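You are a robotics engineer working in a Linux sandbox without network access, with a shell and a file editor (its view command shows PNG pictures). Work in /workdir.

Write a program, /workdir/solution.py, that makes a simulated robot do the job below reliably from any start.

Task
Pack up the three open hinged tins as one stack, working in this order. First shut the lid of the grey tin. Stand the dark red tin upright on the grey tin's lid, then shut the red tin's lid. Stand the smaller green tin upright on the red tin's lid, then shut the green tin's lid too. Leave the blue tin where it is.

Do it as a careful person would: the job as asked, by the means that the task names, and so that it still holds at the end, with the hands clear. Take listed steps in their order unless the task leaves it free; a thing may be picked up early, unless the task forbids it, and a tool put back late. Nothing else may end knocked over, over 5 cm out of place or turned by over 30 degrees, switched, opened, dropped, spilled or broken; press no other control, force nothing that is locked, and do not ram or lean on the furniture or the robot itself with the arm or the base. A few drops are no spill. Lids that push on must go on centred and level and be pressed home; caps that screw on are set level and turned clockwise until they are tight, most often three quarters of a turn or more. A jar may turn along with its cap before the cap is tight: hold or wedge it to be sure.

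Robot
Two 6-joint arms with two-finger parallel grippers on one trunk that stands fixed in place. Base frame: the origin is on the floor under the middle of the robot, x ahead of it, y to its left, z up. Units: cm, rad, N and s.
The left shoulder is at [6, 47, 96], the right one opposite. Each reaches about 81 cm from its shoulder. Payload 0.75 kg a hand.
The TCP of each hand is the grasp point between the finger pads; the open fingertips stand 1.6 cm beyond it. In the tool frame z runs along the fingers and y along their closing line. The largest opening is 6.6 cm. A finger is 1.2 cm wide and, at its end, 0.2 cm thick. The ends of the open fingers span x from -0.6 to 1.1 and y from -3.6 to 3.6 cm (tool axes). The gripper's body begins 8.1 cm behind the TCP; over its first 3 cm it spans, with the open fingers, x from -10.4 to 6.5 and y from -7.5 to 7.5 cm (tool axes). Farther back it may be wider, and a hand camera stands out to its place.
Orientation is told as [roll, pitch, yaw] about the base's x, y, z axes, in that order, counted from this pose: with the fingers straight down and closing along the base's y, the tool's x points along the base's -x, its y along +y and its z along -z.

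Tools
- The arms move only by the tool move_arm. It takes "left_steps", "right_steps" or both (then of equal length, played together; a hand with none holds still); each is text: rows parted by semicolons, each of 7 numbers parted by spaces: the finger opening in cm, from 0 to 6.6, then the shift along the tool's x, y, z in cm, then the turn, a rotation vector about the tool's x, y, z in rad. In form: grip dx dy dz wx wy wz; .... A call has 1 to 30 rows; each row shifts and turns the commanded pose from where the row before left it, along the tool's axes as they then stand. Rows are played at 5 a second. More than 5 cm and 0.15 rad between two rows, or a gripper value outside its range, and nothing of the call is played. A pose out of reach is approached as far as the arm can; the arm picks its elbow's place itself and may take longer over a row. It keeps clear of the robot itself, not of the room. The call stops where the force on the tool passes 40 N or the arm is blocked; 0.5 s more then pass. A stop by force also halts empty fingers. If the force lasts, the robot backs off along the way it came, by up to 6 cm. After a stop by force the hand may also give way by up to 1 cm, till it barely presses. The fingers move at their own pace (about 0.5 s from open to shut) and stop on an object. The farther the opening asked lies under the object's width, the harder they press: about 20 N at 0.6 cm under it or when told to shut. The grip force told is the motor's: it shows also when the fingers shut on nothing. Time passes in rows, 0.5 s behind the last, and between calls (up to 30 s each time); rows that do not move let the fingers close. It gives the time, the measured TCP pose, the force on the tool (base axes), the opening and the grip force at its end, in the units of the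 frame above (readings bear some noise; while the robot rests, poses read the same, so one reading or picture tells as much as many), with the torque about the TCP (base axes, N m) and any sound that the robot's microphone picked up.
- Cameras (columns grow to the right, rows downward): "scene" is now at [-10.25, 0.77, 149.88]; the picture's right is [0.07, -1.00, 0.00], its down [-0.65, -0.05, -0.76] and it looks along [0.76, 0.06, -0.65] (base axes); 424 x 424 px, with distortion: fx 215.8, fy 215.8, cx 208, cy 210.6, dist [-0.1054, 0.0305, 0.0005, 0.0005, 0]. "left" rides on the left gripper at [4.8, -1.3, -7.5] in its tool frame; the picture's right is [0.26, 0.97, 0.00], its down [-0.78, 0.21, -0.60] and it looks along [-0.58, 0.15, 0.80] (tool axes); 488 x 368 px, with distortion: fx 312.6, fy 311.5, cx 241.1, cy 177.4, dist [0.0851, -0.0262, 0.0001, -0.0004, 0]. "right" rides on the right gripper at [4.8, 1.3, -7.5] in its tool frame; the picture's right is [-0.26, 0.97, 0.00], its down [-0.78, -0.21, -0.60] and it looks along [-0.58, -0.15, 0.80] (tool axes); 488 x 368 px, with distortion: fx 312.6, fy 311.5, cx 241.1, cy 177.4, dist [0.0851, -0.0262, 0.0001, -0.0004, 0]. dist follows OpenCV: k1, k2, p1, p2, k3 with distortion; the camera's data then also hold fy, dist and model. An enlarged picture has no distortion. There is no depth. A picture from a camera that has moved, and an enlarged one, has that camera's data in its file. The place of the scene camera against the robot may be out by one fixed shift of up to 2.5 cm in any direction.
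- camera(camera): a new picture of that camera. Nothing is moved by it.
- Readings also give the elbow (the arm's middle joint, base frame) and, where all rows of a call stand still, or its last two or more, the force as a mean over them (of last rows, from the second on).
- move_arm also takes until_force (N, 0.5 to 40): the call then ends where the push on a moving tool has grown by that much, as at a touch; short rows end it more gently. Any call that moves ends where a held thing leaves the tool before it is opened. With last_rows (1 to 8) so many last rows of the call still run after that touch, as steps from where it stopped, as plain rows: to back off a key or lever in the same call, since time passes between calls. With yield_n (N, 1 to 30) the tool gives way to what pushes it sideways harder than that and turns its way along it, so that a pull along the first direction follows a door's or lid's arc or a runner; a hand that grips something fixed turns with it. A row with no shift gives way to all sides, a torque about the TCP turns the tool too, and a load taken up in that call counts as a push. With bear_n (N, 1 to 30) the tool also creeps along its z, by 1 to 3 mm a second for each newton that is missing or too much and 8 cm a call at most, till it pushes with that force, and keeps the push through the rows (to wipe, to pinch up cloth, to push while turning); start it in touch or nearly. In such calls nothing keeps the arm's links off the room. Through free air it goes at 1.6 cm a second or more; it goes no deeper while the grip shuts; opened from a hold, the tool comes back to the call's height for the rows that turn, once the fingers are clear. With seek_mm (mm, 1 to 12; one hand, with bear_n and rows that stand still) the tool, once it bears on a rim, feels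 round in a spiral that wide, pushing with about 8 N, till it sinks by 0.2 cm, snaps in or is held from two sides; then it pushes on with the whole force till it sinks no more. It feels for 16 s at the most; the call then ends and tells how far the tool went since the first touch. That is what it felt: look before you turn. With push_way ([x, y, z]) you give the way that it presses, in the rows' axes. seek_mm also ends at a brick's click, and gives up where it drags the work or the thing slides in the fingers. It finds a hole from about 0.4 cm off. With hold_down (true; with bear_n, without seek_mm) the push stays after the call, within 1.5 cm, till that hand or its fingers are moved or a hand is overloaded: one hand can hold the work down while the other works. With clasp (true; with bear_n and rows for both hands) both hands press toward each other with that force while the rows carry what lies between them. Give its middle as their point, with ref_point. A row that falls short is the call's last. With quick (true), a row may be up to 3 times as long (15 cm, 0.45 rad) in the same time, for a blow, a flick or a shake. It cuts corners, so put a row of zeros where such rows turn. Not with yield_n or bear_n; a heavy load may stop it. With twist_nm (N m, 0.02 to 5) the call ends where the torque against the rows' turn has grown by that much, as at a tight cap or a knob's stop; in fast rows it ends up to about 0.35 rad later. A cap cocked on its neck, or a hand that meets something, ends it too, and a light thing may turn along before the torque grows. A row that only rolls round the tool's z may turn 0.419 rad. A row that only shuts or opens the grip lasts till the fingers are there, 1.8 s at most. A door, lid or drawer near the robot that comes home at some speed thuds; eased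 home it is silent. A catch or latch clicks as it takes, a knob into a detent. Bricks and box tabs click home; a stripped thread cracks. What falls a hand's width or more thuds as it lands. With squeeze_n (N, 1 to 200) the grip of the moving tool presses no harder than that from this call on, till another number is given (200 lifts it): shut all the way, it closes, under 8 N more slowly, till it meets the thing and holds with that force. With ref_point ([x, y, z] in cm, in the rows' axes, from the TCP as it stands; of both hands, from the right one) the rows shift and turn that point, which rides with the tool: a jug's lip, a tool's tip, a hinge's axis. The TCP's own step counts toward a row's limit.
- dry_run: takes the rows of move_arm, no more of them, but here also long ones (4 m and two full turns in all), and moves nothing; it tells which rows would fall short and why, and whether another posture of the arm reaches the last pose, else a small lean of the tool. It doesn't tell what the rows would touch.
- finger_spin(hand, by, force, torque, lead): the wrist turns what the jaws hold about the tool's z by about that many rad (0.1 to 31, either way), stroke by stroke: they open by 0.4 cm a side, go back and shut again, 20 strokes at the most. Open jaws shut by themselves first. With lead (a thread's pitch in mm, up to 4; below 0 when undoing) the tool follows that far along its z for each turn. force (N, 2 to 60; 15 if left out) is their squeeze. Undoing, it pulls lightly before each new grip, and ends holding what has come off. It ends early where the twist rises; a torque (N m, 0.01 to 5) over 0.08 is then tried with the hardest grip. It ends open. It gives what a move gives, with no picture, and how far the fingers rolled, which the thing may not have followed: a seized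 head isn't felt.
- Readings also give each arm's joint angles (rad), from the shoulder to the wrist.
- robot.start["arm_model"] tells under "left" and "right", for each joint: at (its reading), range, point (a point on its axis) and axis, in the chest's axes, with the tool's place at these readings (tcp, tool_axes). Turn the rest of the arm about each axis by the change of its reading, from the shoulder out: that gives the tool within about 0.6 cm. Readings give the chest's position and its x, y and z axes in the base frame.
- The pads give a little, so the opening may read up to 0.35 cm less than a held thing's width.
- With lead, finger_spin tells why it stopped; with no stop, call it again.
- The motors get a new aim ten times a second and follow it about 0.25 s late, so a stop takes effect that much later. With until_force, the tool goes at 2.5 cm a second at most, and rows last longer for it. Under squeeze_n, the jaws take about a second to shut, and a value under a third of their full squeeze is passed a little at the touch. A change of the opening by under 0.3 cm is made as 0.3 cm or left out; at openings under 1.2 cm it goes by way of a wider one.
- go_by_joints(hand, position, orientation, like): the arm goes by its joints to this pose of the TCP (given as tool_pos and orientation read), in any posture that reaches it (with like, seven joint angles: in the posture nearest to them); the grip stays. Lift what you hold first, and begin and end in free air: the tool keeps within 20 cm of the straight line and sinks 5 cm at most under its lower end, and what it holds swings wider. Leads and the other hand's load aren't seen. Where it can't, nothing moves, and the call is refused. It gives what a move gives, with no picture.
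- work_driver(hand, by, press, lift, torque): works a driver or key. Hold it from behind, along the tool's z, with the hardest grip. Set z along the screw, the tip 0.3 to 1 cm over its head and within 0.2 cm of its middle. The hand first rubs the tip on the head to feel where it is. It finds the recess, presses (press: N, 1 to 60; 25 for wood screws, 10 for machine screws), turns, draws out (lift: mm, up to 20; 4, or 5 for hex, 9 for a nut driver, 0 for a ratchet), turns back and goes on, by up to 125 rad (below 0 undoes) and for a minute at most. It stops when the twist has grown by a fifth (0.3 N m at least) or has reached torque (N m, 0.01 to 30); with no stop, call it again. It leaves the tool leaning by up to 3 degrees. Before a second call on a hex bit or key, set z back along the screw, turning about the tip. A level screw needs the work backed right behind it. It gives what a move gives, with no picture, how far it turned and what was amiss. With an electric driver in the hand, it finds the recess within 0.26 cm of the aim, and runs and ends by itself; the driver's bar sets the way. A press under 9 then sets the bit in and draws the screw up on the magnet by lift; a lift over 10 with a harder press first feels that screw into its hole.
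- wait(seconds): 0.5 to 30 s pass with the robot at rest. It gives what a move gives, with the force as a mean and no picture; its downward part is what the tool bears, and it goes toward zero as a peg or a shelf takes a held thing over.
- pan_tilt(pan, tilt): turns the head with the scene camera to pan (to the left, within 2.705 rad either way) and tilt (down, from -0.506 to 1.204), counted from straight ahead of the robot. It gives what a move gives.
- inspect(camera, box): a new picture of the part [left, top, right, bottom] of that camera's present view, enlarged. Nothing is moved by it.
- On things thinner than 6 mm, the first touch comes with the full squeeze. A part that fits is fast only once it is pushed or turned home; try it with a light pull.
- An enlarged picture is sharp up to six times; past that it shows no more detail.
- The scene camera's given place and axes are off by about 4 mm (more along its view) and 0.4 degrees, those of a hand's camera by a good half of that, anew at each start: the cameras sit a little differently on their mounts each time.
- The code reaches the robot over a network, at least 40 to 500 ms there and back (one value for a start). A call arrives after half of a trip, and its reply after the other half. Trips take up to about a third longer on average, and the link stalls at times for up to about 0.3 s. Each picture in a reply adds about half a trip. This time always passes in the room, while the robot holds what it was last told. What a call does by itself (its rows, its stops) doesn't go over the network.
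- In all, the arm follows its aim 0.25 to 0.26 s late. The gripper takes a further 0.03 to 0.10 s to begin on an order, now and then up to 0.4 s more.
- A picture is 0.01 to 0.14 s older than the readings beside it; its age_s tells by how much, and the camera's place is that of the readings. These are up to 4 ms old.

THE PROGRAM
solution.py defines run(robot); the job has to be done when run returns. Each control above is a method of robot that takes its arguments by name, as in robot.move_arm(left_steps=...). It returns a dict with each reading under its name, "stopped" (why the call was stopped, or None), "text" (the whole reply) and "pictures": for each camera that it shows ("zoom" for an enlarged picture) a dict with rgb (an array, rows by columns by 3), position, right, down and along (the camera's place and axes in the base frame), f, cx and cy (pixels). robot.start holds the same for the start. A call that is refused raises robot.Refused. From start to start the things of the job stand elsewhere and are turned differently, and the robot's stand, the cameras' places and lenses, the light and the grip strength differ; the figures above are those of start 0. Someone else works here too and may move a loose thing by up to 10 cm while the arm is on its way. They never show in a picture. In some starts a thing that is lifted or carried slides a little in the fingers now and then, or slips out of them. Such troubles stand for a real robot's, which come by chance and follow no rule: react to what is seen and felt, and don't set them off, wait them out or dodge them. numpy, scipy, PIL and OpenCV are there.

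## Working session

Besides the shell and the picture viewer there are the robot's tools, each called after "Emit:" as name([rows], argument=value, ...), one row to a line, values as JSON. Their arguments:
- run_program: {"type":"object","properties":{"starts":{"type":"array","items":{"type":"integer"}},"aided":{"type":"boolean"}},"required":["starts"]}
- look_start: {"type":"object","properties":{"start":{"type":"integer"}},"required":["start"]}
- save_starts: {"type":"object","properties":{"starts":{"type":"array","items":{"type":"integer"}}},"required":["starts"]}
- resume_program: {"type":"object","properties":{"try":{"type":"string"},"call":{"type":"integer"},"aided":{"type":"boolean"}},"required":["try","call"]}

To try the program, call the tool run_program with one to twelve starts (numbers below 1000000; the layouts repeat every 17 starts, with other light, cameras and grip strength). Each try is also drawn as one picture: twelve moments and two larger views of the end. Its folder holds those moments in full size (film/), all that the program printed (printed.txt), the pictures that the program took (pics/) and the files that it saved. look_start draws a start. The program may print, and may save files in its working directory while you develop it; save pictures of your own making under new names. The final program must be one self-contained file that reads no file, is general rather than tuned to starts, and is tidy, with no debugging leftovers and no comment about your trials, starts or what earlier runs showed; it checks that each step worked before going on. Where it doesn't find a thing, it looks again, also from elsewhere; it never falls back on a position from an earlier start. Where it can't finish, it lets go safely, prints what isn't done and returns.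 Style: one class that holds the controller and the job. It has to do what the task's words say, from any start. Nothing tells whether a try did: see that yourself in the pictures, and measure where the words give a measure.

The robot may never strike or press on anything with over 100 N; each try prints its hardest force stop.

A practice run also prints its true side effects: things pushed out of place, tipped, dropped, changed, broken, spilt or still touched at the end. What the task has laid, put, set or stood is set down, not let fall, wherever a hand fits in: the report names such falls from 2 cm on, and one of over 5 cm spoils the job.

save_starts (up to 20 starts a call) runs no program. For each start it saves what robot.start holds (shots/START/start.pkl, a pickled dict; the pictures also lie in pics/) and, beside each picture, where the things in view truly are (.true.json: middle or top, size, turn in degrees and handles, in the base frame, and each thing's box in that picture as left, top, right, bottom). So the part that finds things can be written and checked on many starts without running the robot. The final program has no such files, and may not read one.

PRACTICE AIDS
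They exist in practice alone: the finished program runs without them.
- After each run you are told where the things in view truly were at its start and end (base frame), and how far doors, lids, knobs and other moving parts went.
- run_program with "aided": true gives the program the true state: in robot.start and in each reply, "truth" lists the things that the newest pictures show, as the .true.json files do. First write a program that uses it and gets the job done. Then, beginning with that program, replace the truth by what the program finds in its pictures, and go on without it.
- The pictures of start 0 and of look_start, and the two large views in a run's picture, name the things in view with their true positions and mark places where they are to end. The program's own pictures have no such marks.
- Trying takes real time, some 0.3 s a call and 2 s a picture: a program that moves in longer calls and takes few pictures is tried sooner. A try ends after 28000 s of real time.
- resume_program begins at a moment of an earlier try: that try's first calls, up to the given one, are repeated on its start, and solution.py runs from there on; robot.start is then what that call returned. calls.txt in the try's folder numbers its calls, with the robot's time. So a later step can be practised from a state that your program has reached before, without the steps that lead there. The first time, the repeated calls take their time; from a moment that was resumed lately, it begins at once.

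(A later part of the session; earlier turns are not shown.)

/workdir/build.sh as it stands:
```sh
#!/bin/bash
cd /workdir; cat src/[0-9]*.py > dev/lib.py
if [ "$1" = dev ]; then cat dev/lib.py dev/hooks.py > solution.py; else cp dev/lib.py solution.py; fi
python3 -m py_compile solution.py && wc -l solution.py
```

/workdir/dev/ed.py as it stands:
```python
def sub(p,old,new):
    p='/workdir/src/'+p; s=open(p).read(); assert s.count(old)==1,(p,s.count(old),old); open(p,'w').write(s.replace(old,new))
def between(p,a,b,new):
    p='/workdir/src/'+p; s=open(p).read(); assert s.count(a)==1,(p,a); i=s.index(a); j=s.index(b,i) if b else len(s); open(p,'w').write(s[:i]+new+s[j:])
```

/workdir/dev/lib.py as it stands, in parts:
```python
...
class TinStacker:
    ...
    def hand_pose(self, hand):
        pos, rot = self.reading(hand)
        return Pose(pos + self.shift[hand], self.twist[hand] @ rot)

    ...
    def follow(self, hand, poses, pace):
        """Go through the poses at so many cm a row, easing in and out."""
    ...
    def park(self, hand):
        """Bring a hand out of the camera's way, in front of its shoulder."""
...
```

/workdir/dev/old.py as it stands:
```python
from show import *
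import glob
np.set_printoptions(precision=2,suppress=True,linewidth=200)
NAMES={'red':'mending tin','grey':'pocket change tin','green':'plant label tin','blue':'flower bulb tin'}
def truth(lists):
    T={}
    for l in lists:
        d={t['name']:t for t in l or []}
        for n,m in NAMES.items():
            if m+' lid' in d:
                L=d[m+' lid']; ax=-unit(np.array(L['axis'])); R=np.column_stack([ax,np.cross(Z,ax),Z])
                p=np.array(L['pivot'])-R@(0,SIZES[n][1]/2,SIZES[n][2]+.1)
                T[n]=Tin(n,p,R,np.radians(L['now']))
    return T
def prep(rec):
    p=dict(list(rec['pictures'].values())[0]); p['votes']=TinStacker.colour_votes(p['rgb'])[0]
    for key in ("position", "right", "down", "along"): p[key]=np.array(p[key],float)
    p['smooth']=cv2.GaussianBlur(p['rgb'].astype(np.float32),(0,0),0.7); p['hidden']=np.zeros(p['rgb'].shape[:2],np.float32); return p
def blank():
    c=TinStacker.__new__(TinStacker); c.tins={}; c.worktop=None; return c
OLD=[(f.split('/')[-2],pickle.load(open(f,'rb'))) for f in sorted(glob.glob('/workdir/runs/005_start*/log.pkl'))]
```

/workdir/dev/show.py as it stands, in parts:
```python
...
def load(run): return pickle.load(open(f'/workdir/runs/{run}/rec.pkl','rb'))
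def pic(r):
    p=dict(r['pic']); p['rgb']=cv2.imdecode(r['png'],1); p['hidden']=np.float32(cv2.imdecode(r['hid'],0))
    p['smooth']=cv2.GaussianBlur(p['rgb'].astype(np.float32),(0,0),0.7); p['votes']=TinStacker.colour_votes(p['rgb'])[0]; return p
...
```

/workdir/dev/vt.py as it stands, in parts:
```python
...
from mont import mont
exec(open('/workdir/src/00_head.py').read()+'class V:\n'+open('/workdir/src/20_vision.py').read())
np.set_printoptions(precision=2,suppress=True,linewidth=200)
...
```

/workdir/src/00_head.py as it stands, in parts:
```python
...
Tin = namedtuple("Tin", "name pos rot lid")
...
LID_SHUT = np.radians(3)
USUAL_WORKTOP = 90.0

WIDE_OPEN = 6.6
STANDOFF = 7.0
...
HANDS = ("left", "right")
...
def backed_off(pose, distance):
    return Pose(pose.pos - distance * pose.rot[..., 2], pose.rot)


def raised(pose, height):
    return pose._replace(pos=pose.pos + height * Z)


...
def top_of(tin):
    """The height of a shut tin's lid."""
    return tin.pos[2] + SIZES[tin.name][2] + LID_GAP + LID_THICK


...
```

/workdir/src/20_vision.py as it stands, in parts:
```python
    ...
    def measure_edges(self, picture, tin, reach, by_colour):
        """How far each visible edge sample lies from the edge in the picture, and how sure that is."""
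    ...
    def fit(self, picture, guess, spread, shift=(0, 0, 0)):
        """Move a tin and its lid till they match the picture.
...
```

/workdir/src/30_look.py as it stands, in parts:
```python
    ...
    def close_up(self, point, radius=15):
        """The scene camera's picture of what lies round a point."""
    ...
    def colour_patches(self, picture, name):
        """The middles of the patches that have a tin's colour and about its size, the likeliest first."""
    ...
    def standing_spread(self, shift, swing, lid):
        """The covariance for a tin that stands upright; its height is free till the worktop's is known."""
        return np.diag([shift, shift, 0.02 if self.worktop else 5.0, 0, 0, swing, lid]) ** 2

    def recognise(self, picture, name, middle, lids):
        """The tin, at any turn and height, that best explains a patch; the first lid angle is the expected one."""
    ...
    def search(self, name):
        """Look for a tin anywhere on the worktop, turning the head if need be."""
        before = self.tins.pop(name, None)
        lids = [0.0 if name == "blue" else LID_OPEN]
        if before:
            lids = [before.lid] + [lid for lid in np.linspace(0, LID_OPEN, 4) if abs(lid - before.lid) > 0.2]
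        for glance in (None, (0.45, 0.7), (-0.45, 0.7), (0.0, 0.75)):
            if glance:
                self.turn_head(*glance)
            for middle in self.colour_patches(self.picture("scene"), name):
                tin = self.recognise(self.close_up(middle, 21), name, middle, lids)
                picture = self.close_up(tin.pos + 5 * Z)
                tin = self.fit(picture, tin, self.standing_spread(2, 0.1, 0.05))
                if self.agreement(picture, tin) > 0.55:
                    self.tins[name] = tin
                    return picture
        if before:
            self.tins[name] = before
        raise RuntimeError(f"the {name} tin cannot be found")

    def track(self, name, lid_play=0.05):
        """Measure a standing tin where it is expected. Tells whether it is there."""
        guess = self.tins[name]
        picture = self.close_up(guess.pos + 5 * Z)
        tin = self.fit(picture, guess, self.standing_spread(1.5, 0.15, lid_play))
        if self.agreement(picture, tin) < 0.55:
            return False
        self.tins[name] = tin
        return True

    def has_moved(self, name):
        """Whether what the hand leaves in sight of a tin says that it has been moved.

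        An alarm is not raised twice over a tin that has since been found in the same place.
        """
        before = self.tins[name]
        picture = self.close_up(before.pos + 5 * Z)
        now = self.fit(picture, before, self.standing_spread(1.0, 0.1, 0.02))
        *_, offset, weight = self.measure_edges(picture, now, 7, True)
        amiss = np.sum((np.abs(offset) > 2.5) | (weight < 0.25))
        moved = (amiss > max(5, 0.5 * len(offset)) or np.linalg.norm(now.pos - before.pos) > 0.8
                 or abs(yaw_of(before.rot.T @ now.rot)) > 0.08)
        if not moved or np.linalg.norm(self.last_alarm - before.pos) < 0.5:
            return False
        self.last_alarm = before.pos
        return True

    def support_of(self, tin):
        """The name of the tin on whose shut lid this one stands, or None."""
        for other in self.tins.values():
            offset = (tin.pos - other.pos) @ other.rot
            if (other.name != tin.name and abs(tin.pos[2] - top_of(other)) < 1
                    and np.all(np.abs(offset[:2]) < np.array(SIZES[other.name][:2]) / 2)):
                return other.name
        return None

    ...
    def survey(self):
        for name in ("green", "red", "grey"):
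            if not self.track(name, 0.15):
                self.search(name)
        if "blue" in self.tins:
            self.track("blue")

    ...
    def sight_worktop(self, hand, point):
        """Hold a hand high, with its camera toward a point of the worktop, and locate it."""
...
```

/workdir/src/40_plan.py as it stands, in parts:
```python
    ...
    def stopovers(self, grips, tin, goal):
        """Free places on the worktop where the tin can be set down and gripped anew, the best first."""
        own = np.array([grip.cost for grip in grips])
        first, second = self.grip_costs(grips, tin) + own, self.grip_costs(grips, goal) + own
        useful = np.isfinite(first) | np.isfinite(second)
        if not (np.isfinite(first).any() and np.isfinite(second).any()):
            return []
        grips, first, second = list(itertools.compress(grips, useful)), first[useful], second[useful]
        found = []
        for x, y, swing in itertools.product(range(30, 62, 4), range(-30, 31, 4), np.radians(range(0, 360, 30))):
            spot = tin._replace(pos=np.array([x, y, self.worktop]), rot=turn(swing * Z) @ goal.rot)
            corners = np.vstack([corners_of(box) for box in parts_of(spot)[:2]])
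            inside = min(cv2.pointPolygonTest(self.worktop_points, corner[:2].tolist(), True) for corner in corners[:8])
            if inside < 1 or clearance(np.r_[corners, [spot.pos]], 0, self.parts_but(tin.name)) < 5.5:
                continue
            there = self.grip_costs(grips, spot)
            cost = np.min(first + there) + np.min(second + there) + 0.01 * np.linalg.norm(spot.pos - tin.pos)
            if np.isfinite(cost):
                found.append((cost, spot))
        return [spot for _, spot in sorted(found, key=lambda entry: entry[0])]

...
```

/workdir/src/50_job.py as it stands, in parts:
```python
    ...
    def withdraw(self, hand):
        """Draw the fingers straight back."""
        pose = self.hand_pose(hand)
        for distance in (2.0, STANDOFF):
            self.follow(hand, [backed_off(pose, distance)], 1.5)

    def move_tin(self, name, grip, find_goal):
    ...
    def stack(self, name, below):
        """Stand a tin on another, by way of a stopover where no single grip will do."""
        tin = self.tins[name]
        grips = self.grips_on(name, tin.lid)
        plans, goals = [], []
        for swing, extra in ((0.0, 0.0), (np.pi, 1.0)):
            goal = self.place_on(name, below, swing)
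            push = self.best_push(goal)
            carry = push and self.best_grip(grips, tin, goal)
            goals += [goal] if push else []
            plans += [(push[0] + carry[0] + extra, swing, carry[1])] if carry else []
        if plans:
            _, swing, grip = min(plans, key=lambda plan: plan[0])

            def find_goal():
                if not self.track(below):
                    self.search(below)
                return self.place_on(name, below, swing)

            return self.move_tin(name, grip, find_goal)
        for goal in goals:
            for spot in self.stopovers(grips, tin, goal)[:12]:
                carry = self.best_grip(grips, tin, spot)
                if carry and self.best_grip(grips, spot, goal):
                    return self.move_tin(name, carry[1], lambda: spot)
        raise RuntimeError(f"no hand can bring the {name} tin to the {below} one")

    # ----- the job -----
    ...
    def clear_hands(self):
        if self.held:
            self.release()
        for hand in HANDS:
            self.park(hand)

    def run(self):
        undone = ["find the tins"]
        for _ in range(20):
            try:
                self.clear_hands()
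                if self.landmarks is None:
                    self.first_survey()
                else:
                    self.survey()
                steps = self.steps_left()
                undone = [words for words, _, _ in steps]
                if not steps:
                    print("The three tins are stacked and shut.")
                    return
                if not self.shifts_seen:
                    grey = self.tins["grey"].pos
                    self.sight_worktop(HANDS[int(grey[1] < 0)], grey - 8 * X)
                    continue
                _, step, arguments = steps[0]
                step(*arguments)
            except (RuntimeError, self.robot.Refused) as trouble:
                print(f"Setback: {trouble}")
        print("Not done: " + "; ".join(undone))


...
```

```bash
cd /workdir/dev; python3 - <<'E'
from ed import *
between('30_look.py','''            for middle in self.colour_patches(self.picture("scene"), name):''','''        if before:
            self.tins[name] = before''','''            finds = []
            for middle in self.colour_patches(self.picture("scene"), name):
                tin = self.recognise(self.close_up(middle, 21), name, middle, lids)
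                picture = self.close_up(tin.pos + 5 * Z)
                tin = self.fit(picture, tin, self.standing_spread(2, 0.1, 0.05))
                finds.append((self.agreement(picture, tin), tin, picture))
                if finds[-1][0] > 0.7:
                    break
            agreement, tin, picture = max(finds, key=lambda find: find[0], default=(0, None, None))
            if agreement > SEEN:
                self.tins[name] = tin
                return picture
''')
sub('00_head.py','USUAL_WORKTOP = 90.0\n','USUAL_WORKTOP = 90.0\nSEEN = 0.5\n')
between('30_look.py','    def track(','    def has_moved','''    def track(self, name):
        """Measure a standing tin where it is expected. Tells whether it is there."""
        guess = self.tins[name]
        covered = any(self.support_of(tin) == name for tin in self.tins.values())
        picture = self.close_up(guess.pos + 5 * Z)
        tin = self.fit(picture, guess, self.standing_spread(1.5, 0.15, 0 if covered else 0.15))
        if self.agreement(picture, tin) < SEEN:
            return covered
        self.tins[name] = tin._replace(lid=0.0 if covered else max(tin.lid, 0.0))
        return True

''')
sub('30_look.py','if not self.track(name, 0.15):','if not self.track(name):')
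sub('30_look.py','''            if (other.name != tin.name and abs(tin.pos[2] - top_of(other)) < 1
''','''            if (other.name != tin.name and other.lid < 0.3 and abs(tin.pos[2] - top_of(other)) < 1
''')
sub('40_plan.py','if inside < 1 or','if inside < -0.5 or')
sub('50_job.py','''        """Draw the fingers straight back."""
        pose = self.hand_pose(hand)
        for distance in (2.0, STANDOFF):
            self.follow(hand, [backed_off(pose, distance)], 1.5)
''','''        """Lift the open fingers off a tin and draw them back."""
        pose = raised(self.hand_pose(hand), 3.5)
        self.follow(hand, [pose], 1.0)
        self.follow(hand, [backed_off(pose, 4.5)], 1.5)
''')
E
cd ..; ./build.sh dev; cd dev; sed -i 's/    c.note_worktop(np.array(.*/    for t in c.tins.values(): c.note_worktop(corners_of(parts_of(t)[0]))/' fake.py; python3 fake.py | sed 's/\[red[^]]*\]/./g'
```

```text
1151 solution.py
0 l55h15/0.8 . l40h-30/0.7 [green r wall x0 tilt10 camup s0.0/0.0 ->(38,-14,90)] [green l lid x0 tilt52 camdn s0.5/0.0 ->(41,10,90)] l55h-30/0.7 1s
1 l40h-30/0.8 . l55h-15/0.8 FAIL no hand can bring the green tin to the red one 1s
2 r70h15/0.8 . l55h-15/0.7 [green r wall x1 tilt50 camdn s0.0/0.7 ->(34,5,90)] l55h-30/0.7 1s
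3 l55h15/0.9 . l55h-15/0.7 FAIL no hand can bring the green tin to the red one 1s
4 l40h-30/0.9 . l55h-15/0.7 [green r lid x0 tilt27 camdn s0.0/0.4 ->(54,-14,120)] [green r lid x0 tilt71 camdn s0.4/0.3 ->(46,5,90)] l70h-15/0.8 1s
5 r70h15/0.8 . l55h-15/0.7 FAIL no hand can bring the green tin to the red one 1s
6 l40h-30/0.9 . l55h-15/0.7 FAIL no hand can bring the green tin to the red one 1s
7 l55h15/0.8 . l40h-30/0.6 [green r lid x0 tilt27 camup s0.0/0.3 ->(38,2,150)] [green l lid x0 tilt62 camdn s0.0/0.0 ->(53,17,90)] l55h-15/0.7 1s
8 l40h-30/0.8 . l40h-30/0.7 FAIL no hand can bring the green tin to the red one 1s
9 r40h30/0.7 . r55h15/0.7 [green r lid x0 tilt71 camdn s0.8/0.0 ->(53,-10,90)] r55h30/0.8 1s
10 r70h15/0.8 . l55h-15/0.7 [green r lid x0 tilt43 camdn s0.4/0.6 ->(35,5,90)] l55h-30/0.7 1s
11 l70h0/1.0 . l55h-15/0.8 [green r wall x0 tilt30 camdn s0.0/0.0 ->(46,-18,90)] [green r lid x0 tilt71 camup s0.0/0.6 ->(50,5,90)] l70h-15/0.8 1s
12 l40h-30/0.8 . l55h-15/0.8 [green l lid x0 tilt52 camup s0.3/0.2 ->(53,12,90)] l55h-30/0.7 1s
13 l55h15/0.8 . l40h-30/0.7 [green l lid x0 tilt52 camup s0.3/0.1 ->(53,16,90)] l55h-30/0.7 1s
14 r70h15/0.9 . l70h-15/1.1 FAIL no hand can bring the green tin to the red one 0s
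15 l40h-30/0.9 . l55h-15/0.8 [green r lid x0 tilt71 camup s0.0/0.3 ->(47,5,90)] l70h-15/0.8 1s
16 l40h-30/0.9 . l55h-15/0.7 FAIL no hand can bring the green tin to the red one 1s
```

```bash
cd /workdir/dev; python3 - <<'E'
from ed import *
sub('50_job.py','''                    grey = self.tins["grey"].pos
                    self.sight_worktop(HANDS[int(grey[1] < 0)], grey - 8 * X)
                    continue
''','''                    between = (self.tins["grey"].pos + self.tins["green"].pos) / 2
                    self.sight_worktop(HANDS[int(self.tins["green"].pos[1] < 0)], between - 10 * X)
                    continue
''')
sub('50_job.py','''        raise RuntimeError(f"no hand can bring the {name} tin to the {below} one")
''','''        for hand in HANDS:
            self.sight_worktop(hand, (tin.pos + self.tins[below].pos) / 2 - 6 * X)
            self.park(hand)
        raise RuntimeError(f"no hand can bring the {name} tin to the {below} one")
''')
sub('50_job.py','''        undone = ["find the tins"]
        for _ in range(20):
''','''        undone, setbacks = ["find the tins"], 0
        for _ in range(24):
''')
sub('50_job.py','''                if not self.shifts_seen:
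''','''                if setbacks > 8:
                    break
                if not self.shifts_seen:
''')
sub('50_job.py','''                print(f"Setback: {trouble}")
''','''                print(f"Setback: {trouble}")
                setbacks += 1
''')
E
cd ..; ./build.sh dev
cat > dev/sum.py <<'E'
import sys,glob,re,pickle,numpy as np
for d in sorted(glob.glob(f'/workdir/runs/{sys.argv[1]}_start*')):
    L=open(d+'/log.txt').read().split('\n'); print('==',d.split('/')[-1], 'maxF',max(int(m) for l in L for m in re.findall(r' F (\d+)',l)),'maxstr',max(float(m) for l in L for m in re.findall(r' str ([\d.]+)',l)))
    for i,l in enumerate(L):
        l=re.sub(r' +',' ',l)
        m=re.search(r' ag ([\d.]+)',l)
        if any(k in l for k in('MOVE','!!','STOPPED','short','slip','Trace','Error')) or 'locate' in l and 'False' in l and 'MOVE' in L[i-2] or (m and float(m[1])<0.6 and 'moved?' not in l) or 'moved?' in l and 'True' in l or ('search' in l and i>6): print(l[:170])
        if ' release' in l: print('   ',re.sub(r' +',' ',L[i-1])[:170])
E
```

```text
1157 solution.py
```

Emit:
run_program(starts=[0,1,3,14], aided=true)

```text
start 0: the program ran to its end; ended at 266 s after 191 calls; force stops 0; side effects: none; picture: runs/008_start0/film.png
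truly, at the start (base frame, cm): pocket change tin lid middle [34.6, 10.0, 101.4], turned to 108.0 degrees (shut 0.0, open 108.0); mending tin middle [38.9, 28.0, 94.2], turned 90.0 degrees; mending tin lid middle [32.6, 28.0, 101.4], turned to 108.0 degrees (shut 0.0, open 108.0); plant label tin middle [36.0, -15.5, 94.7], turned -87.0 degrees; plant label tin lid middle [41.6, -15.2, 101.9], turned to 108.0 degrees (shut 0.0, open 108.0); thread spool middle [40.2, 27.4, 93.6], turned 83.0 degrees; thread spool middle [40.2, 23.1, 93.6], turned 97.0 degrees; plant label middle [37.7, -15.3, 92.0], turned -87.0 degrees; pocket change tin middle [40.9, 10.0, 94.2], turned 90.0 degrees
truly, at the end (base frame, cm): pocket change tin lid middle [41.1, 10.0, 97.3], turned to -0.0 degrees (shut 0.0, open 108.0); mending tin middle [41.2, 9.9, 100.5], turned 90.0 degrees; mending tin lid middle [41.3, 9.9, 103.6], turned to -0.0 degrees (shut 0.0, open 108.0); plant label tin middle [41.4, 9.8, 107.3], turned 90.0 degrees; plant label tin lid middle [41.6, 9.8, 110.9], turned to -0.0 degrees (shut 0.0, open 108.0)
truly, parts that move: pocket change tin lid turns from 0 (shut) to 108 (open) degrees: 108 at the start, -0 to 108 on the way, -0 at the end; mending tin lid turns from 0 (shut) to 108 (open) degrees: 108 at the start, -0 to 108 on the way, -0 at the end; plant label tin lid turns from 0 (shut) to 108 (open) degrees: 108 at the start, -0 to 108 on the way, -0 at the end; flower bulb tin lid turns from 0 (shut) to 108 (open) degrees: -0 at the start, -0 to -0 on the way, -0 at the end; food box cabinet drawer slides from 0 (shut) to 392 (open) mm: 0 at the start, 0 to 0 on the way, 0 at the end; pan cabinet drawer slides from 0 (shut) to 392 (open) mm: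 0 at the start, 0 to 0 on the way, 0 at the end
The three tins are stacked and shut.

start 1: the program ran to its end; ended at 383 s after 362 calls; force stops 0; side effects: none; picture: runs/008_start1/film.png
truly, at the start (base frame, cm): pocket change tin lid middle [46.7, 12.0, 101.4], turned to 108.0 degrees (shut 0.0, open 108.0); mending tin middle [51.0, 30.0, 94.2], turned 90.0 degrees; mending tin lid middle [44.7, 30.0, 101.4], turned to 108.0 degrees (shut 0.0, open 108.0); plant label tin middle [50.8, -8.7, 94.7], turned 34.0 degrees; plant label tin lid middle [47.6, -4.1, 101.9], turned to 108.0 degrees (shut 0.0, open 108.0); thread spool middle [52.3, 29.4, 93.6], turned 83.0 degrees; thread spool middle [52.3, 25.1, 93.6], turned 97.0 degrees; pocket change tin middle [53.0, 12.0, 94.2], turned 90.0 degrees
truly, at the end (base frame, cm): pocket change tin lid middle [53.2, 12.0, 97.3], turned to -0.0 degrees (shut 0.0, open 108.0); mending tin middle [53.5, 11.9, 100.5], turned 90.0 degrees; mending tin lid middle [53.7, 11.9, 103.6], turned to -0.0 degrees (shut 0.0, open 108.0); plant label tin middle [52.6, 11.3, 107.3], turned 91.0 degrees; plant label tin lid middle [52.8, 11.3, 110.9], turned to -0.0 degrees (shut 0.0, open 108.0)
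truly, parts that move: pocket change tin lid turns from 0 (shut) to 108 (open) degrees: 108 at the start, -0 to 108 on the way, -0 at the end; mending tin lid turns from 0 (shut) to 108 (open) degrees: 108 at the start, -0 to 108 on the way, -0 at the end; plant label tin lid turns from 0 (shut) to 108 (open) degrees: 108 at the start, -0 to 108 on the way, -0 at the end; food box cabinet drawer slides from 0 (shut) to 392 (open) mm: 0 at the start, 0 to 0 on the way, 0 at the end; flower bulb tin lid turns from 0 (shut) to 108 (open) degrees: -0 at the start, -0 to -0 on the way, -0 at the end; pan cabinet drawer slides from 0 (shut) to 392 (open) mm: 0 at the start, 0 to 0 on the way, 0 at the end
Setback: the red tin cannot be found
Setback: the red tin cannot be found
Setback: there is no way to carry the green tin
The three tins are stacked and shut.

start 3: the program ran to its end; ended at 586 s after 688 calls; force stops 0; side effects: thread spool tipped; picture: runs/008_start3/film.png
truly, at the start (base frame, cm): pocket change tin lid middle [41.7, 10.0, 101.4], turned to 108.0 degrees (shut 0.0, open 108.0); mending tin middle [46.0, 28.0, 94.2], turned 90.0 degrees; mending tin lid middle [39.7, 28.0, 101.4], turned to 108.0 degrees (shut 0.0, open 108.0); plant label tin middle [49.5, -10.8, 94.7], turned 14.0 degrees; plant label tin lid middle [48.2, -5.3, 101.9], turned to 108.0 degrees (shut 0.0, open 108.0); thread spool middle [47.3, 23.1, 93.6], turned 97.0 degrees; thread spool middle [47.3, 27.4, 93.6], turned 83.0 degrees; pocket change tin middle [48.0, 10.0, 94.2], turned 90.0 degrees; brass token middle [49.9, 13.2, 92.0], turned 86.0 degrees; brass token middle [49.8, 9.1, 92.0], turned 93.0 degrees
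truly, at the end (base frame, cm): pocket change tin lid middle [48.2, 10.0, 97.3], turned to -0.0 degrees (shut 0.0, open 108.0); mending tin middle [53.2, 25.6, 97.1], turned 90.0 degrees; mending tin lid middle [53.3, 26.9, 100.0], turned to -0.0 degrees (shut 0.0, open 108.0); plant label tin middle [37.7, -11.2, 94.7], turned 91.0 degrees; plant label tin lid middle [32.1, -11.2, 101.9], turned to 108.0 degrees (shut 0.0, open 108.0); thread spool middle [54.7, 30.6, 94.1], turned 85.0 degrees; thread spool middle [55.7, 27.7, 95.0], turned -165.0 degrees
truly, parts that move: pocket change tin lid turns from 0 (shut) to 108 (open) degrees: 108 at the start, -0 to 108 on the way, -0 at the end; mending tin lid turns from 0 (shut) to 108 (open) degrees: 108 at the start, -0 to 108 on the way, -0 at the end; plant label tin lid turns from 0 (shut) to 108 (open) degrees: 108 at the start, 105.2 to 108 on the way, 108 at the end; flower bulb tin lid turns from 0 (shut) to 108 (open) degrees: -0 at the start, -0 to -0 on the way, -0 at the end; food box cabinet drawer slides from 0 (shut) to 392 (open) mm: 0 at the start, 0 to 0 on the way, 0 at the end; pan cabinet drawer slides from 0 (shut) to 392 (open) mm: 0 at the start, 0 to 0 on the way, 0 at the end
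Setback: the red tin cannot be found
Setback: the red tin cannot be found
Setback: the red tin cannot be found
Setback: the red tin cannot be found
Setback: the red tin cannot be found
Setback: the red tin cannot be found
Setback: the red tin cannot be found
Setback: the red tin cannot be found
Setback: the red tin cannot be found
Setback: the red tin cannot be found
Not done: stand the red tin on the grey one; shut the red tin; stand the green tin on the red one; shut the green tin

start 14: the program ran to its end; ended at 217 s after 193 calls; force stops 0; side effects: none; picture: runs/008_start14/film.png
truly, at the start (base frame, cm): pocket change tin lid middle [46.7, 0.1, 101.4], turned to 108.0 degrees (shut 0.0, open 108.0); mending tin middle [51.0, 18.1, 94.2], turned 90.0 degrees; mending tin lid middle [44.7, 18.1, 101.4], turned to 108.0 degrees (shut 0.0, open 108.0); plant label tin middle [60.3, -21.8, 94.7], turned 33.0 degrees; plant label tin lid middle [57.3, -17.1, 101.9], turned to 108.0 degrees (shut 0.0, open 108.0); pan cabinet drawer middle [48.5, 49.0, 77.0], slid to 0.0 (shut 0.0, open 39.2)
truly, at the end (base frame, cm): pocket change tin lid middle [53.2, 0.1, 97.3], turned to -0.0 degrees (shut 0.0, open 108.0); mending tin middle [53.2, 0.0, 100.5], turned 91.0 degrees; mending tin lid middle [53.4, 0.0, 103.6], turned to -0.0 degrees (shut 0.0, open 108.0); plant label tin middle [53.4, 0.0, 107.3], turned 92.0 degrees; plant label tin lid middle [53.6, 0.0, 110.9], turned to -0.0 degrees (shut 0.0, open 108.0)
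truly, parts that move: pocket change tin lid turns from 0 (shut) to 108 (open) degrees: 108 at the start, -0 to 108 on the way, -0 at the end; mending tin lid turns from 0 (shut) to 108 (open) degrees: 108 at the start, -0 to 108 on the way, -0 at the end; plant label tin lid turns from 0 (shut) to 108 (open) degrees: 108 at the start, -0 to 108 on the way, -0 at the end; pan cabinet drawer slides from 0 (shut) to 392 (open) mm: 0 at the start, 0 to 0 on the way, 0 at the end; food box cabinet drawer slides from 0 (shut) to 392 (open) mm: 0 at the start, 0 to 0 on the way, 0 at the end; flower bulb tin lid turns from 0 (shut) to 108 (open) degrees: -0 at the start, -0 to -0 on the way, -0 at the end
The three tins are stacked and shut.
```

```bash
cd /workdir && python3 dev/sum.py 008 | awk '!s[substr($0,8)]++' | cut -c1-160
```

```text
== 008_start0 maxF 25 maxstr 0.77
 46.1 MOVE red left [ 0. 6.87 11.92] z [-0.34 -0.29 -0.89] x [ 0.94 -0.11 -0.33] 6.0
     90.5 held#36 red [42.16 11.46 99.24] yaw 89.9 tilt 0.4 lid 105.9 ag 1.00 TRUE [41.1, 9.9] foot 97.75 yaw 90.0 tilt 0 lid 108.0 w 0.68
 130.5 MOVE green right [ 0. -3.85 5. ] z [ 0.17 0. -0.98] x [0.98 0. 0.17] 4.4
 137.4 locate#47 right False [1. 1.3 1.93] [0. 0. 0.]
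     170.8 held#55 green [ 38.05 -10.1 92.88] yaw 90.4 tilt 1.6 lid 108.5 ag 0.95 TRUE [36.7, -11.6] foot 91.65 yaw 90.0 tilt 2 lid 108.0 w 0.26
 183.0 MOVE green left [ 0. 6.05 11.98] z [-0.77 -0.2 -0.61] x [ 0.64 -0.24 -0.73] 6.0
 190.5 locate#60 left False [1. 1.3 1.93] [0. 0. 0.]
     223.9 held#72 green [ 42.32 11.37 105.57] yaw 89.6 tilt 1.0 lid 108.6 ag 0.80 TRUE [41.3, 9.8] foot 104.05 yaw 89.0 tilt 1 lid 108.0 w 0.68
== 008_start1 maxF 24 maxstr 0.8
 13.4 search#22 blue [74.95 11.66 91.18] yaw -90.2 tilt 0.0 lid -0.4 ag 0.51 
 22.2 track#27 True blue [75.51 11.75 90.82] yaw -90.6 tilt 0.0 lid 0.0 ag 0.50 
 47.3 track#33 True blue [75.5 11.75 90.82] yaw -90.6 tilt 0.0 lid 0.0 ag 0.50 
 47.3 MOVE red left [ 0. 6.77 11.96] z [-0.64 -0.23 -0.73] x [-0.77 0.19 0.61] 6.0
     78.6 held#46 red [53.15 11.55 97.45] yaw 89.8 tilt 0.9 lid 109.4 ag 0.97 TRUE [53.5, 11.9] foot 97.75 yaw 90.0 tilt 1 lid 108.0 w 0.64
 89.4 track#50 True blue [75.61 11.74 90.82] yaw -90.2 tilt 0.0 lid 0.0 ag 0.50 
 113.8 track#56 False blue [75.61 11.74 90.82] yaw -90.2 tilt 0.0 lid 0.0 ag 0.54 
 113.8 MOVE green right [ 0. 6.01 11.99] z [ 0.77 -0.19 -0.61] x [-0.64 -0.23 -0.73] 6.0
     143.8 held#65 green [45.93 -9.84 90.77] yaw 89.7 tilt 0.3 lid 107.7 ag 1.00 TRUE [45.8, -9.4] foot 91.45 yaw 89.0 tilt 1 lid 108.0 w 0.64
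 155.0 track#69 False blue [75.61 11.74 90.82] yaw -90.2 tilt 0.0 lid 0.0 ag 0.50 
 155.0 MOVE green left [ 0. 5.98 12. ] z [-0.94 -0.1 -0.33] x [ 0.34 -0.28 -0.9 ] 6.0
 161.9 locate#70 left False [ 0.18 0.06 -0.64] [0. 0. 0.]
 173.1 track#74 False red [53.85 11.71 97.1 ] yaw 89.3 tilt 0.0 lid 1.0 ag 0.25 TRUE [53.5, 11.9] foot 97.75 yaw 90.0 tilt 0 lid -0.0 w 0.64
 185.8 !! search RuntimeError('the red tin cannot be found')
     197.6 held#103 green [ 45.93 -10.04 91.18] yaw 88.8 tilt 1.6 lid 107.7 ag 1.00 TRUE [45.5, -9.6] foot 92.25 yaw 89.0 tilt 2 lid 108.0 w 0.64
 202.9 !! move_tin RuntimeError('the red tin cannot be found')
 202.9 !! stack RuntimeError('the red tin cannot be found')
 216.3 locate#108 left False [ 0.18 0.06 -0.64] [0. 0. 0.]
 227.9 track#112 False red [53.72 11.84 97.11] yaw 89.4 tilt 0.0 lid 0.4 ag 0.31 TRUE [53.5, 11.9] foot 97.75 yaw 90.0 tilt 0 lid -0.0 w 0.64
     250.7 held#140 green [ 45.42 -10.67 91.05] yaw 88.9 tilt 1.8 lid 107.5 ag 1.00 TRUE [44.9, -10.2] foot 92.25 yaw 89.0 tilt 2 lid 108.0 w 0.64
 262.4 track#144 True blue [75.25 11.9 90.82] yaw -90.2 tilt 0.0 lid 0.0 ag 0.57 
 262.4 MOVE green left [ 0. 5.95 12.01] z [-0.94 -0.1 -0.33] x [ 0.34 -0.27 -0.9 ] 6.0
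 269.4 locate#145 left False [ 0.18 0.06 -0.64] [0. 0. 0.]
 280.5 track#149 False red [53.65 11.84 97.11] yaw 89.3 tilt 0.0 lid 0.7 ag 0.44 TRUE [53.5, 11.9] foot 97.75 yaw 90.0 tilt 0 lid -0.0 w 0.64
 285.0 search#160 red [52.26 11.67 98.09] yaw -89.8 tilt 0.0 lid 0.1 ag 0.75 TRUE [53.5, 11.9] foot 97.75 yaw 90.0 tilt 0 lid -0.0 w 0.64
     298.9 held#166 green [ 44.94 -11.04 90.53] yaw 88.5 tilt 1.5 lid 107.8 ag 1.00 TRUE [44.4, -10.6] foot 91.75 yaw 88.0 tilt 2 lid 108.0 w 0.64
 304.0 !! move_tin RuntimeError('there is no way to carry the green tin')
 304.0 !! stack RuntimeError('there is no way to carry the green tin')
 310.3 track#170 True blue [75.16 12.09 90.82] yaw -90.1 tilt 0.0 lid 0.0 ag 0.53 
 310.3 MOVE green left [ 0. 5.92 12.02] z [-0.94 -0.1 -0.33] x [ 0.34 -0.27 -0.9 ] 6.0
 317.2 locate#171 left False [ 0.18 0.06 -0.64] [0. 0. 0.]
     344.7 held#183 green [ 52.04 11.56 104.34] yaw 88.7 tilt 0.7 lid 108.4 ag 0.96 TRUE [52.4, 11.6] foot 104.55 yaw 89.0 tilt 1 lid 108.0 w 0.64
 356.2 track#187 False blue [75.16 12.09 90.82] yaw -90.1 tilt 0.0 lid 0.0 ag 0.00 
 381.4 track#193 False blue [75.16 12.09 90.82] yaw -90.1 tilt 0.0 lid 0.0 ag 0.00 
== 008_start14 maxF 29 maxstr 0.98
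 37.5 track#23 True blue [76.66 0.84 91.95] yaw 91.4 tilt 0.0 lid 5.5 ag 0.57 
 37.5 MOVE red left [ 1. 6.89 11.92] z [-0.87 -0.16 -0.47] x [-0.5 0.27 0.82] 6.0
     73.3 held#37 red [54.41 0.59 98.6 ] yaw 90.6 tilt 1.4 lid 107.8 ag 1.00 TRUE [53.2, 0.0] foot 97.75 yaw 91.0 tilt 1 lid 108.0 w 0.65
 83.8 track#41 False blue [76.66 0.84 91.95] yaw 91.4 tilt 0.0 lid 5.5 ag 0.25 
 109.0 MOVE green right [ 0. 6.14 11.94] z [ 0.64 -0.25 -0.72] x [-0.77 -0.21 -0.61] 6.0
     135.7 held#56 green [ 58.13 -22.02 92. ] yaw 92.2 tilt 0.6 lid 108.4 ag 0.79 TRUE [56.1, -22.4] foot 91.55 yaw 92.0 tilt 1 lid 108.0 w 0.65
 146.1 MOVE green right [ 0. 6.03 11.98] z [ 0.94 -0.1 -0.33] x [0.34 0.29 0.9 ] 6.0
     180.8 held#74 green [ 54.79 0.69 104.91] yaw 92.1 tilt 1.2 lid 108.4 ag 1.00 TRUE [53.4, 0.0] foot 104.15 yaw 92.0 tilt 1 lid 108.0 w 0.65
 191.1 track#78 False blue [76.66 0.89 91.95] yaw 91.5 tilt 0.0 lid 6.8 ag 0.00 
 215.8 track#84 False blue [76.66 0.89 91.95] yaw 91.5 tilt 0.0 lid 6.8 ag 0.00 
== 008_start3 maxF 29 maxstr 0.76
 38.3 MOVE red left [ 0. 6.83 11.94] z [-0.5 -0.26 -0.82] x [-0.87 0.15 0.48] 6.0
     66.8 held#36 red [48.76 11.65 99.04] yaw 90.8 tilt 1.8 lid 107.9 ag 1.00 TRUE [48.1, 10.1] foot 97.75 yaw 90.0 tilt 1 lid 108.0 w 0.66
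 102.9 MOVE green right [ 0. -3.85 5. ] z [ 0.5 0. -0.87] x [-0.87 -0. -0.5 ] 4.4
     128.8 held#54 green [ 41.82 -10.19 91.99] yaw 90.3 tilt 0.2 lid 107.7 ag 1.00 TRUE [40.7, -11.5] foot 91.55 yaw 90.0 tilt 0 lid 108.0 w 0.24
 138.5 MOVE green left [ 0. 6.02 11.99] z [-0.77 -0.19 -0.61] x [-0.64 0.23 0.73] 6.0
 155.4 track#63 False red [49.36 11.77 98.36] yaw 90.0 tilt 0.0 lid 0.8 ag 0.19 TRUE [48.2, 10.1] foot 97.75 yaw 90.0 tilt 0 lid -0.0 w 0.66
     175.3 held#86 green [ 41.78 -10.23 91.81] yaw 90.7 tilt 0.1 lid 107.5 ag 1.00 TRUE [40.4, -11.5] foot 91.65 yaw 91.0 tilt 0 lid 108.0 w 0.66
 187.2 MOVE green left [ 0. 5.92 12.02] z [-0.77 -0.18 -0.62] x [-0.64 0.22 0.73] 6.0
 203.7 track#95 False red [49.4 11.79 98.36] yaw 90.0 tilt 0.0 lid 0.5 ag 0.25 TRUE [48.2, 10.1] foot 97.75 yaw 90.0 tilt 0 lid -0.0 w 0.66
     221.9 held#117 green [ 41.53 -10.13 91.99] yaw 90.4 tilt 0.4 lid 107.4 ag 1.00 TRUE [40.2, -11.4] foot 91.75 yaw 90.0 tilt 0 lid 108.0 w 0.66
 250.2 track#126 False red [49.35 11.77 98.37] yaw 90.0 tilt 0.0 lid 0.8 ag 0.38 TRUE [48.2, 10.1] foot 97.75 yaw 90.0 tilt 0 lid -0.0 w 0.66
     264.5 held#146 green [41.37 -9.96 92.27] yaw 90.9 tilt 0.2 lid 107.6 ag 1.00 TRUE [40.2, -11.3] foot 91.75 yaw 91.0 tilt 0 lid 108.0 w 0.66
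 275.3 MOVE green left [ 0. 5.92 12.03] z [-0.77 -0.18 -0.62] x [-0.64 0.22 0.73] 6.0
 290.4 track#155 False red [49.35 11.78 98.37] yaw 90.0 tilt 0.0 lid 0.8 ag 0.06 TRUE [48.2, 10.1] foot 97.75 yaw 90.0 tilt 0 lid -0.0 w 0.66
     310.7 held#176 green [ 40.76 -10.08 92.09] yaw 90.4 tilt 0.6 lid 107.5 ag 1.00 TRUE [39.6, -11.4] foot 91.55 yaw 90.0 tilt 0 lid 108.0 w 0.66
 322.5 MOVE green left [ 0. 6. 12.] z [-0.77 -0.19 -0.61] x [-0.64 0.23 0.73] 6.0
 338.8 track#185 False red [49.36 11.77 98.37] yaw 90.1 tilt 0.0 lid 0.7 ag 0.31 TRUE [48.2, 10.1] foot 97.75 yaw 90.0 tilt 0 lid -0.0 w 0.66
     355.6 held#207 green [40.39 -9.94 92.27] yaw 90.3 tilt 0.3 lid 107.6 ag 1.00 TRUE [39.3, -11.3] foot 91.75 yaw 90.0 tilt 0 lid 108.0 w 0.66
 367.1 MOVE green left [ 0. 5.95 12.02] z [-0.77 -0.19 -0.62] x [-0.64 0.22 0.73] 6.0
 385.7 track#216 False red [49.35 11.79 98.37] yaw 90.0 tilt 0.0 lid 0.8 ag 0.38 TRUE [48.2, 10.1] foot 97.75 yaw 90.0 tilt 0 lid -0.0 w 0.66
     404.0 held#244 green [ 40.29 -10.02 92.03] yaw 90.2 tilt 0.9 lid 107.4 ag 1.00 TRUE [39.1, -11.3] foot 91.55 yaw 90.0 tilt 1 lid 108.0 w 0.66
 431.7 track#253 False red [49.38 11.79 98.37] yaw 90.1 tilt 0.0 lid 0.6 ag 0.44 TRUE [48.2, 10.1] foot 97.75 yaw 90.0 tilt 0 lid -0.0 w 0.66
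     449.6 held#279 green [39.96 -9.85 91.92] yaw 90.3 tilt 0.6 lid 107.4 ag 1.00 TRUE [38.7, -11.1] foot 91.55 yaw 90.0 tilt 0 lid 108.0 w 0.66
 461.0 MOVE green left [ 0. 5.95 12.01] z [-0.77 -0.19 -0.62] x [-0.64 0.22 0.73] 6.0
 476.8 track#288 False red [49.37 11.77 98.37] yaw 90.0 tilt 0.0 lid 0.6 ag 0.38 TRUE [48.2, 10.1] foot 97.75 yaw 90.0 tilt 0 lid -0.0 w 0.66
     494.4 held#317 green [39.46 -9.97 92.23] yaw 89.9 tilt 0.7 lid 107.4 ag 1.00 TRUE [38.2, -11.2] foot 91.95 yaw 90.0 tilt 0 lid 108.0 w 0.66
 505.9 MOVE green left [ 0. 6.01 11.99] z [-0.77 -0.19 -0.61] x [-0.64 0.23 0.73] 6.0
 524.0 track#326 False red [49.35 11.78 98.38] yaw 90.0 tilt 0.0 lid 0.7 ag 0.50 TRUE [48.2, 10.1] foot 97.75 yaw 90.0 tilt 0 lid -0.0 w 0.66
 524.0 search#331 red [58.4 14.48 92.08] yaw 89.5 tilt 0.0 lid 0.5 ag 0.56 TRUE [48.2, 10.1] foot 97.75 yaw 90.0 tilt 0 lid -0.0 w 0.66
 533.4 track#335 False red [56.75 14.31 92.08] yaw 86.2 tilt 0.0 lid 7.0 ag 0.00 TRUE [53.2, 25.6] foot 94.35 yaw 90.0 tilt 25 lid -0.0 w 0.66
     558.0 held#357 green [39.18 -9.99 91.82] yaw 90.7 tilt 0.9 lid 107.3 ag 1.00 TRUE [37.8, -11.1] foot 91.65 yaw 91.0 tilt 1 lid 108.0 w 0.66
 570.1 track#359 False red [56.75 14.31 92.08] yaw 86.2 tilt 0.0 lid 7.0 ag 0.00 TRUE [53.2, 25.6] foot 94.35 yaw 90.0 tilt 25 lid -0.0 
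 578.2 track#376 False red [56.75 14.31 92.08] yaw 86.2 tilt 0.0 lid 7.0 ag 0.00 TRUE [53.2, 25.6] foot 94.35 yaw 90.0 tilt 25 lid -0.0 
 584.5 search#387 red [56.96 29.82 92.08] yaw -45.2 tilt 0.0 lid 9.3 ag 0.53 TRUE [53.2, 25.6] foot 94.35 yaw 90.0 tilt 25 lid -0.0 
```

View /workdir/runs/008_start3/film.png

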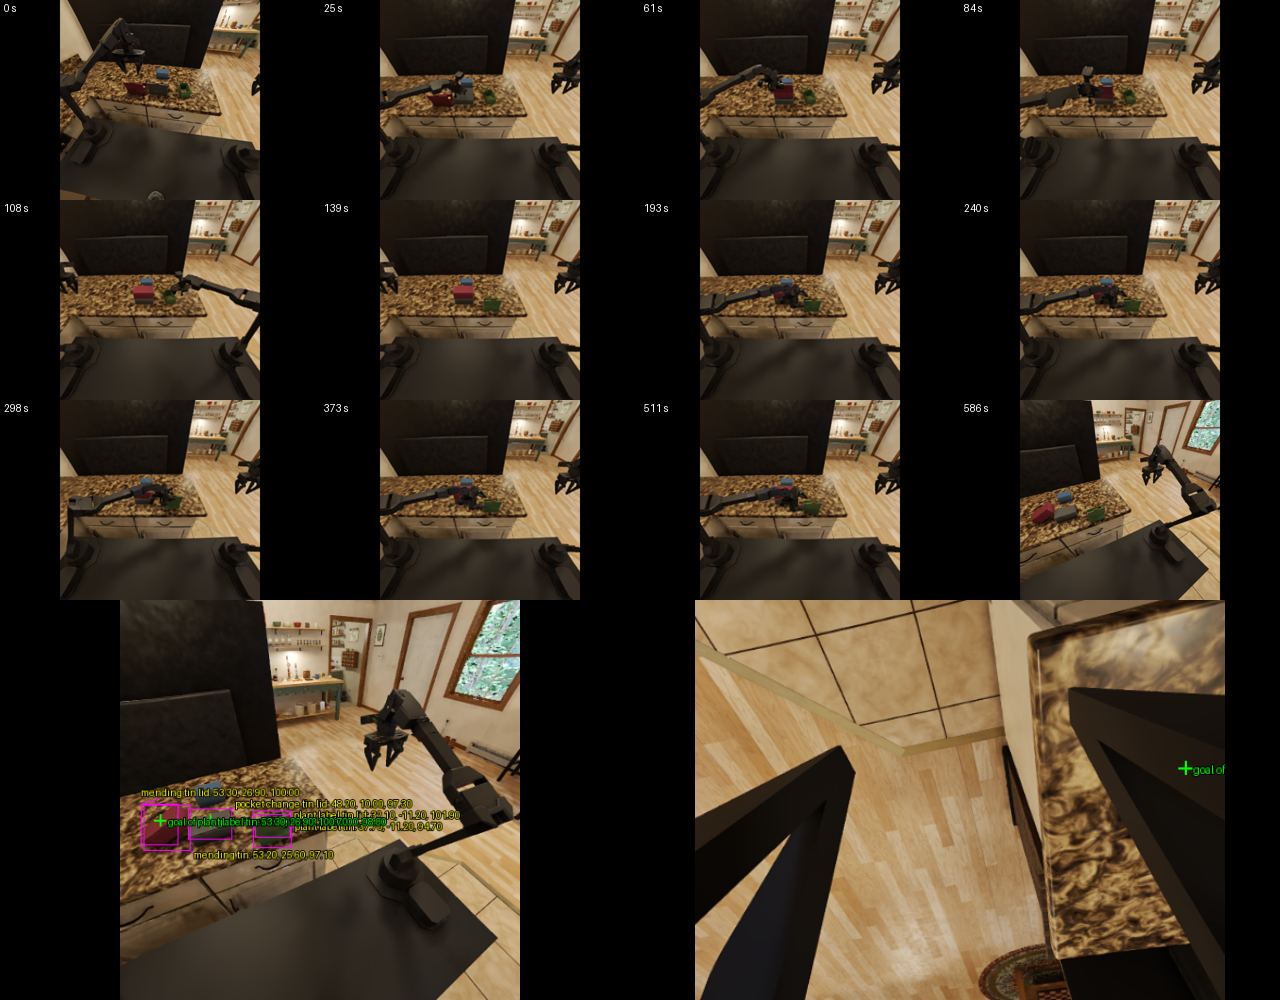

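```bash
cd /workdir && grep -h "locate.*True" runs/00[78]*/log.txt | cut -c8-90 | head -30; cd dev; python3 - <<'E'
from old import *
import glob
for run in ['008_start3','008_start1','008_start0','008_start14','007_start2']:
    rec=load(run); o=[]
    for i,r in enumerate(rec):
        if r.get('tag')=='moved?' or (r.get('tag')=='track' and rec[i-1].get('tag')=='held' and rec[i-1]['t']==r['t']):
            c=blank(); c.tins={n:Tin(*t) for n,t in r['tins'].items()}; c.worktop=r['worktop']; b=c.tins[r['fit'][0]]; p=pic(r)
            now=c.fit(p,b,c.standing_spread(1.0,.1,.02)); *_,off,w=c.measure_edges(p,now,7,True)
            o.append(f"#{i}{b.name[:3]} {np.sum((np.abs(off)>2.5)|(w<.25))}/{len(off)} {np.linalg.norm(now.pos-b.pos):.1f}")
    print(run,' | '.join(o[:22]))
E
```

```text
 locate#13 left True [0.89 1.22 1.85] [ 0.47 -4.05 -0.45]
 locate#24 left True [1.1  2.11 1.99] [ 1.95 -3.68 -0.74]
 locate#13 left True [ 0.65 -0.22  0.69] [-0.5  -3.09 -0.91]
 locate#24 left True [ 0.55 -0.01  0.91] [ 0.36 -3.28 -1.58]
 locate#47 right True [0.37 0.21 0.88] [ 2.03 -2.98 -0.51]
 locate#13 right True [1.   0.45 1.74] [-1.71 -1.14  0.76]
 locate#24 left True [1.   2.14 2.11] [ 2.05 -3.55 -0.69]
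 locate#23 right True [-0.01 -0.63 -0.21] [ 0.26  1.6  -2.46]
 locate#28 left True [ 0.18  0.82 -0.66] [2.12 0.29 2.38]
 locate#34 left True [-0.81  0.06 -0.82] [ 2.13  3.92 -0.31]
 locate#51 left True [ 0.35  0.52 -0.24] [ 0.58 -0.91  2.97]
 locate#57 right True [ 0.4  -0.94 -0.64] [ 2.23  1.8  -2.26]
 locate#188 left True [-0.6   1.68  0.49] [0.16 0.84 2.11]
 locate#13 right True [1.03 0.9  1.3 ] [-0.68 -2.99 -2.49]
 locate#24 left True [0.84 0.58 0.1 ] [ 1.85 -0.79 -2.28]
 locate#48 right True [0.63 1.39 1.36] [ 0.52 -2.8  -0.26]
 locate#61 right True [1.61 0.38 0.32] [-3.29  2.24  0.13]
 locate#13 right True [0.82 0.92 0.83] [-0.35  0.55  3.07]
 locate#18 left True [0.79 1.89 1.07] [ 0.72 -0.29 -1.03]
 locate#24 left True [0.74 2.1  1.14] [-0.11 -0.8  -1.28]
 locate#41 left True [0.64 1.88 1.08] [ 1.13  0.03 -0.71]
 locate#47 right True [1.19 0.92 0.46] [-1.5   0.48  1.98]
 locate#59 left True [0.77 1.61 1.19] [-0.   -1.01 -0.78]
 locate#91 left True [0.76 1.65 1.26] [ 0.04 -0.97 -0.81]
 locate#122 left True [0.83 1.72 1.23] [-0.17 -0.83 -0.87]
 locate#151 left True [0.8  1.55 1.08] [ 0.15 -1.14 -0.77]
 locate#181 left True [0.82 1.77 1.14] [-0.2  -0.97 -0.96]
 locate#212 left True [0.7  1.69 1.55] [ 0.36 -0.7  -0.87]
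 locate#249 left True [0.78 1.74 1.14] [-0.04 -1.05 -0.91]
 locate#284 left True [0.71 1.78 1.49] [ 0.14 -0.66 -0.95]
008_start3 #19gre 0/33 0.0 | #25red 12/50 0.0 | #26red 12/47 0.0 | #28gre 0/44 0.0 | #30gre 0/44 0.0 | #32gre 0/28 0.0 | #42red 5/23 0.1 | #48gre 12/39 0.0 | #49gre 12/35 0.0 | #60gre 0/38 0.0 | #61gre 0/33 0.0 | #63red 0/3 0.1 | #92gre 0/37 0.0 | #93gre 0/32 0.0 | #95red 0/4 0.1 | #123gre 0/43 0.0 | #124gre 0/39 0.0 | #126red 0/6 0.0 | #152gre 0/36 0.0 | #153gre 0/35 0.0 | #155red 0/0 0.1 | #182gre 0/42 0.0
008_start1 #29gre 8/32 0.0 | #35red 12/55 0.0 | #36red 11/51 0.0 | #38gre 6/48 0.0 | #40gre 5/48 0.0 | #42gre 2/32 0.0 | #52red 1/34 0.0 | #58gre 0/7 0.0 | #59gre 0/9 0.0 | #71gre 1/32 0.0 | #72gre 0/25 0.1 | #74red 0/3 0.1 | #109gre 0/34 0.0 | #110gre 0/27 0.0 | #112red 0/5 0.0 | #146gre 0/36 0.0 | #147gre 0/31 0.0 | #149red 0/7 0.1 | #172gre 2/36 0.0 | #173gre 1/30 0.0 | #175red 0/10 0.2 | #177red 1/38 0.1
008_start0 #19gre 0/0 0.0 | #25red 6/54 0.0 | #26red 8/52 0.0 | #28gre 0/44 0.0 | #30gre 1/44 0.0 | #32gre 3/27 0.0 | #42red 0/35 0.0 | #48gre 5/46 0.0 | #49gre 4/37 0.0 | #61gre 0/41 0.1 | #62gre 0/31 0.0 | #64red 0/16 0.0 | #66red 0/37 0.0 | #68red 0/31 0.0 | #78gre 7/29 0.0
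008_start14 #19gre 0/5 0.1 | #25red 4/40 0.0 | #26red 6/37 0.0 | #28gre 0/37 0.0 | #30gre 0/37 0.0 | #32gre 0/25 0.1 | #43red 0/13 0.1 | #49gre 5/36 0.0 | #50gre 4/31 0.0 | #62gre 6/34 0.0 | #63gre 5/29 0.0 | #65red 0/39 0.0 | #67red 0/39 0.0 | #69red 1/29 0.0 | #80gre 1/24 0.2
007_start2 #19gre 0/0 0.0 | #25red 5/53 0.0 | #26red 5/48 0.0 | #28gre 0/36 0.0 | #30gre 0/36 0.0 | #32gre 2/24 0.0 | #42red 1/12 0.1 | #48gre 0/28 0.0 | #49gre 0/29 0.0 | #51red 3/41 0.0 | #53red 3/41 0.0 | #55red 5/29 0.0 | #66gre 0/10 0.2
```

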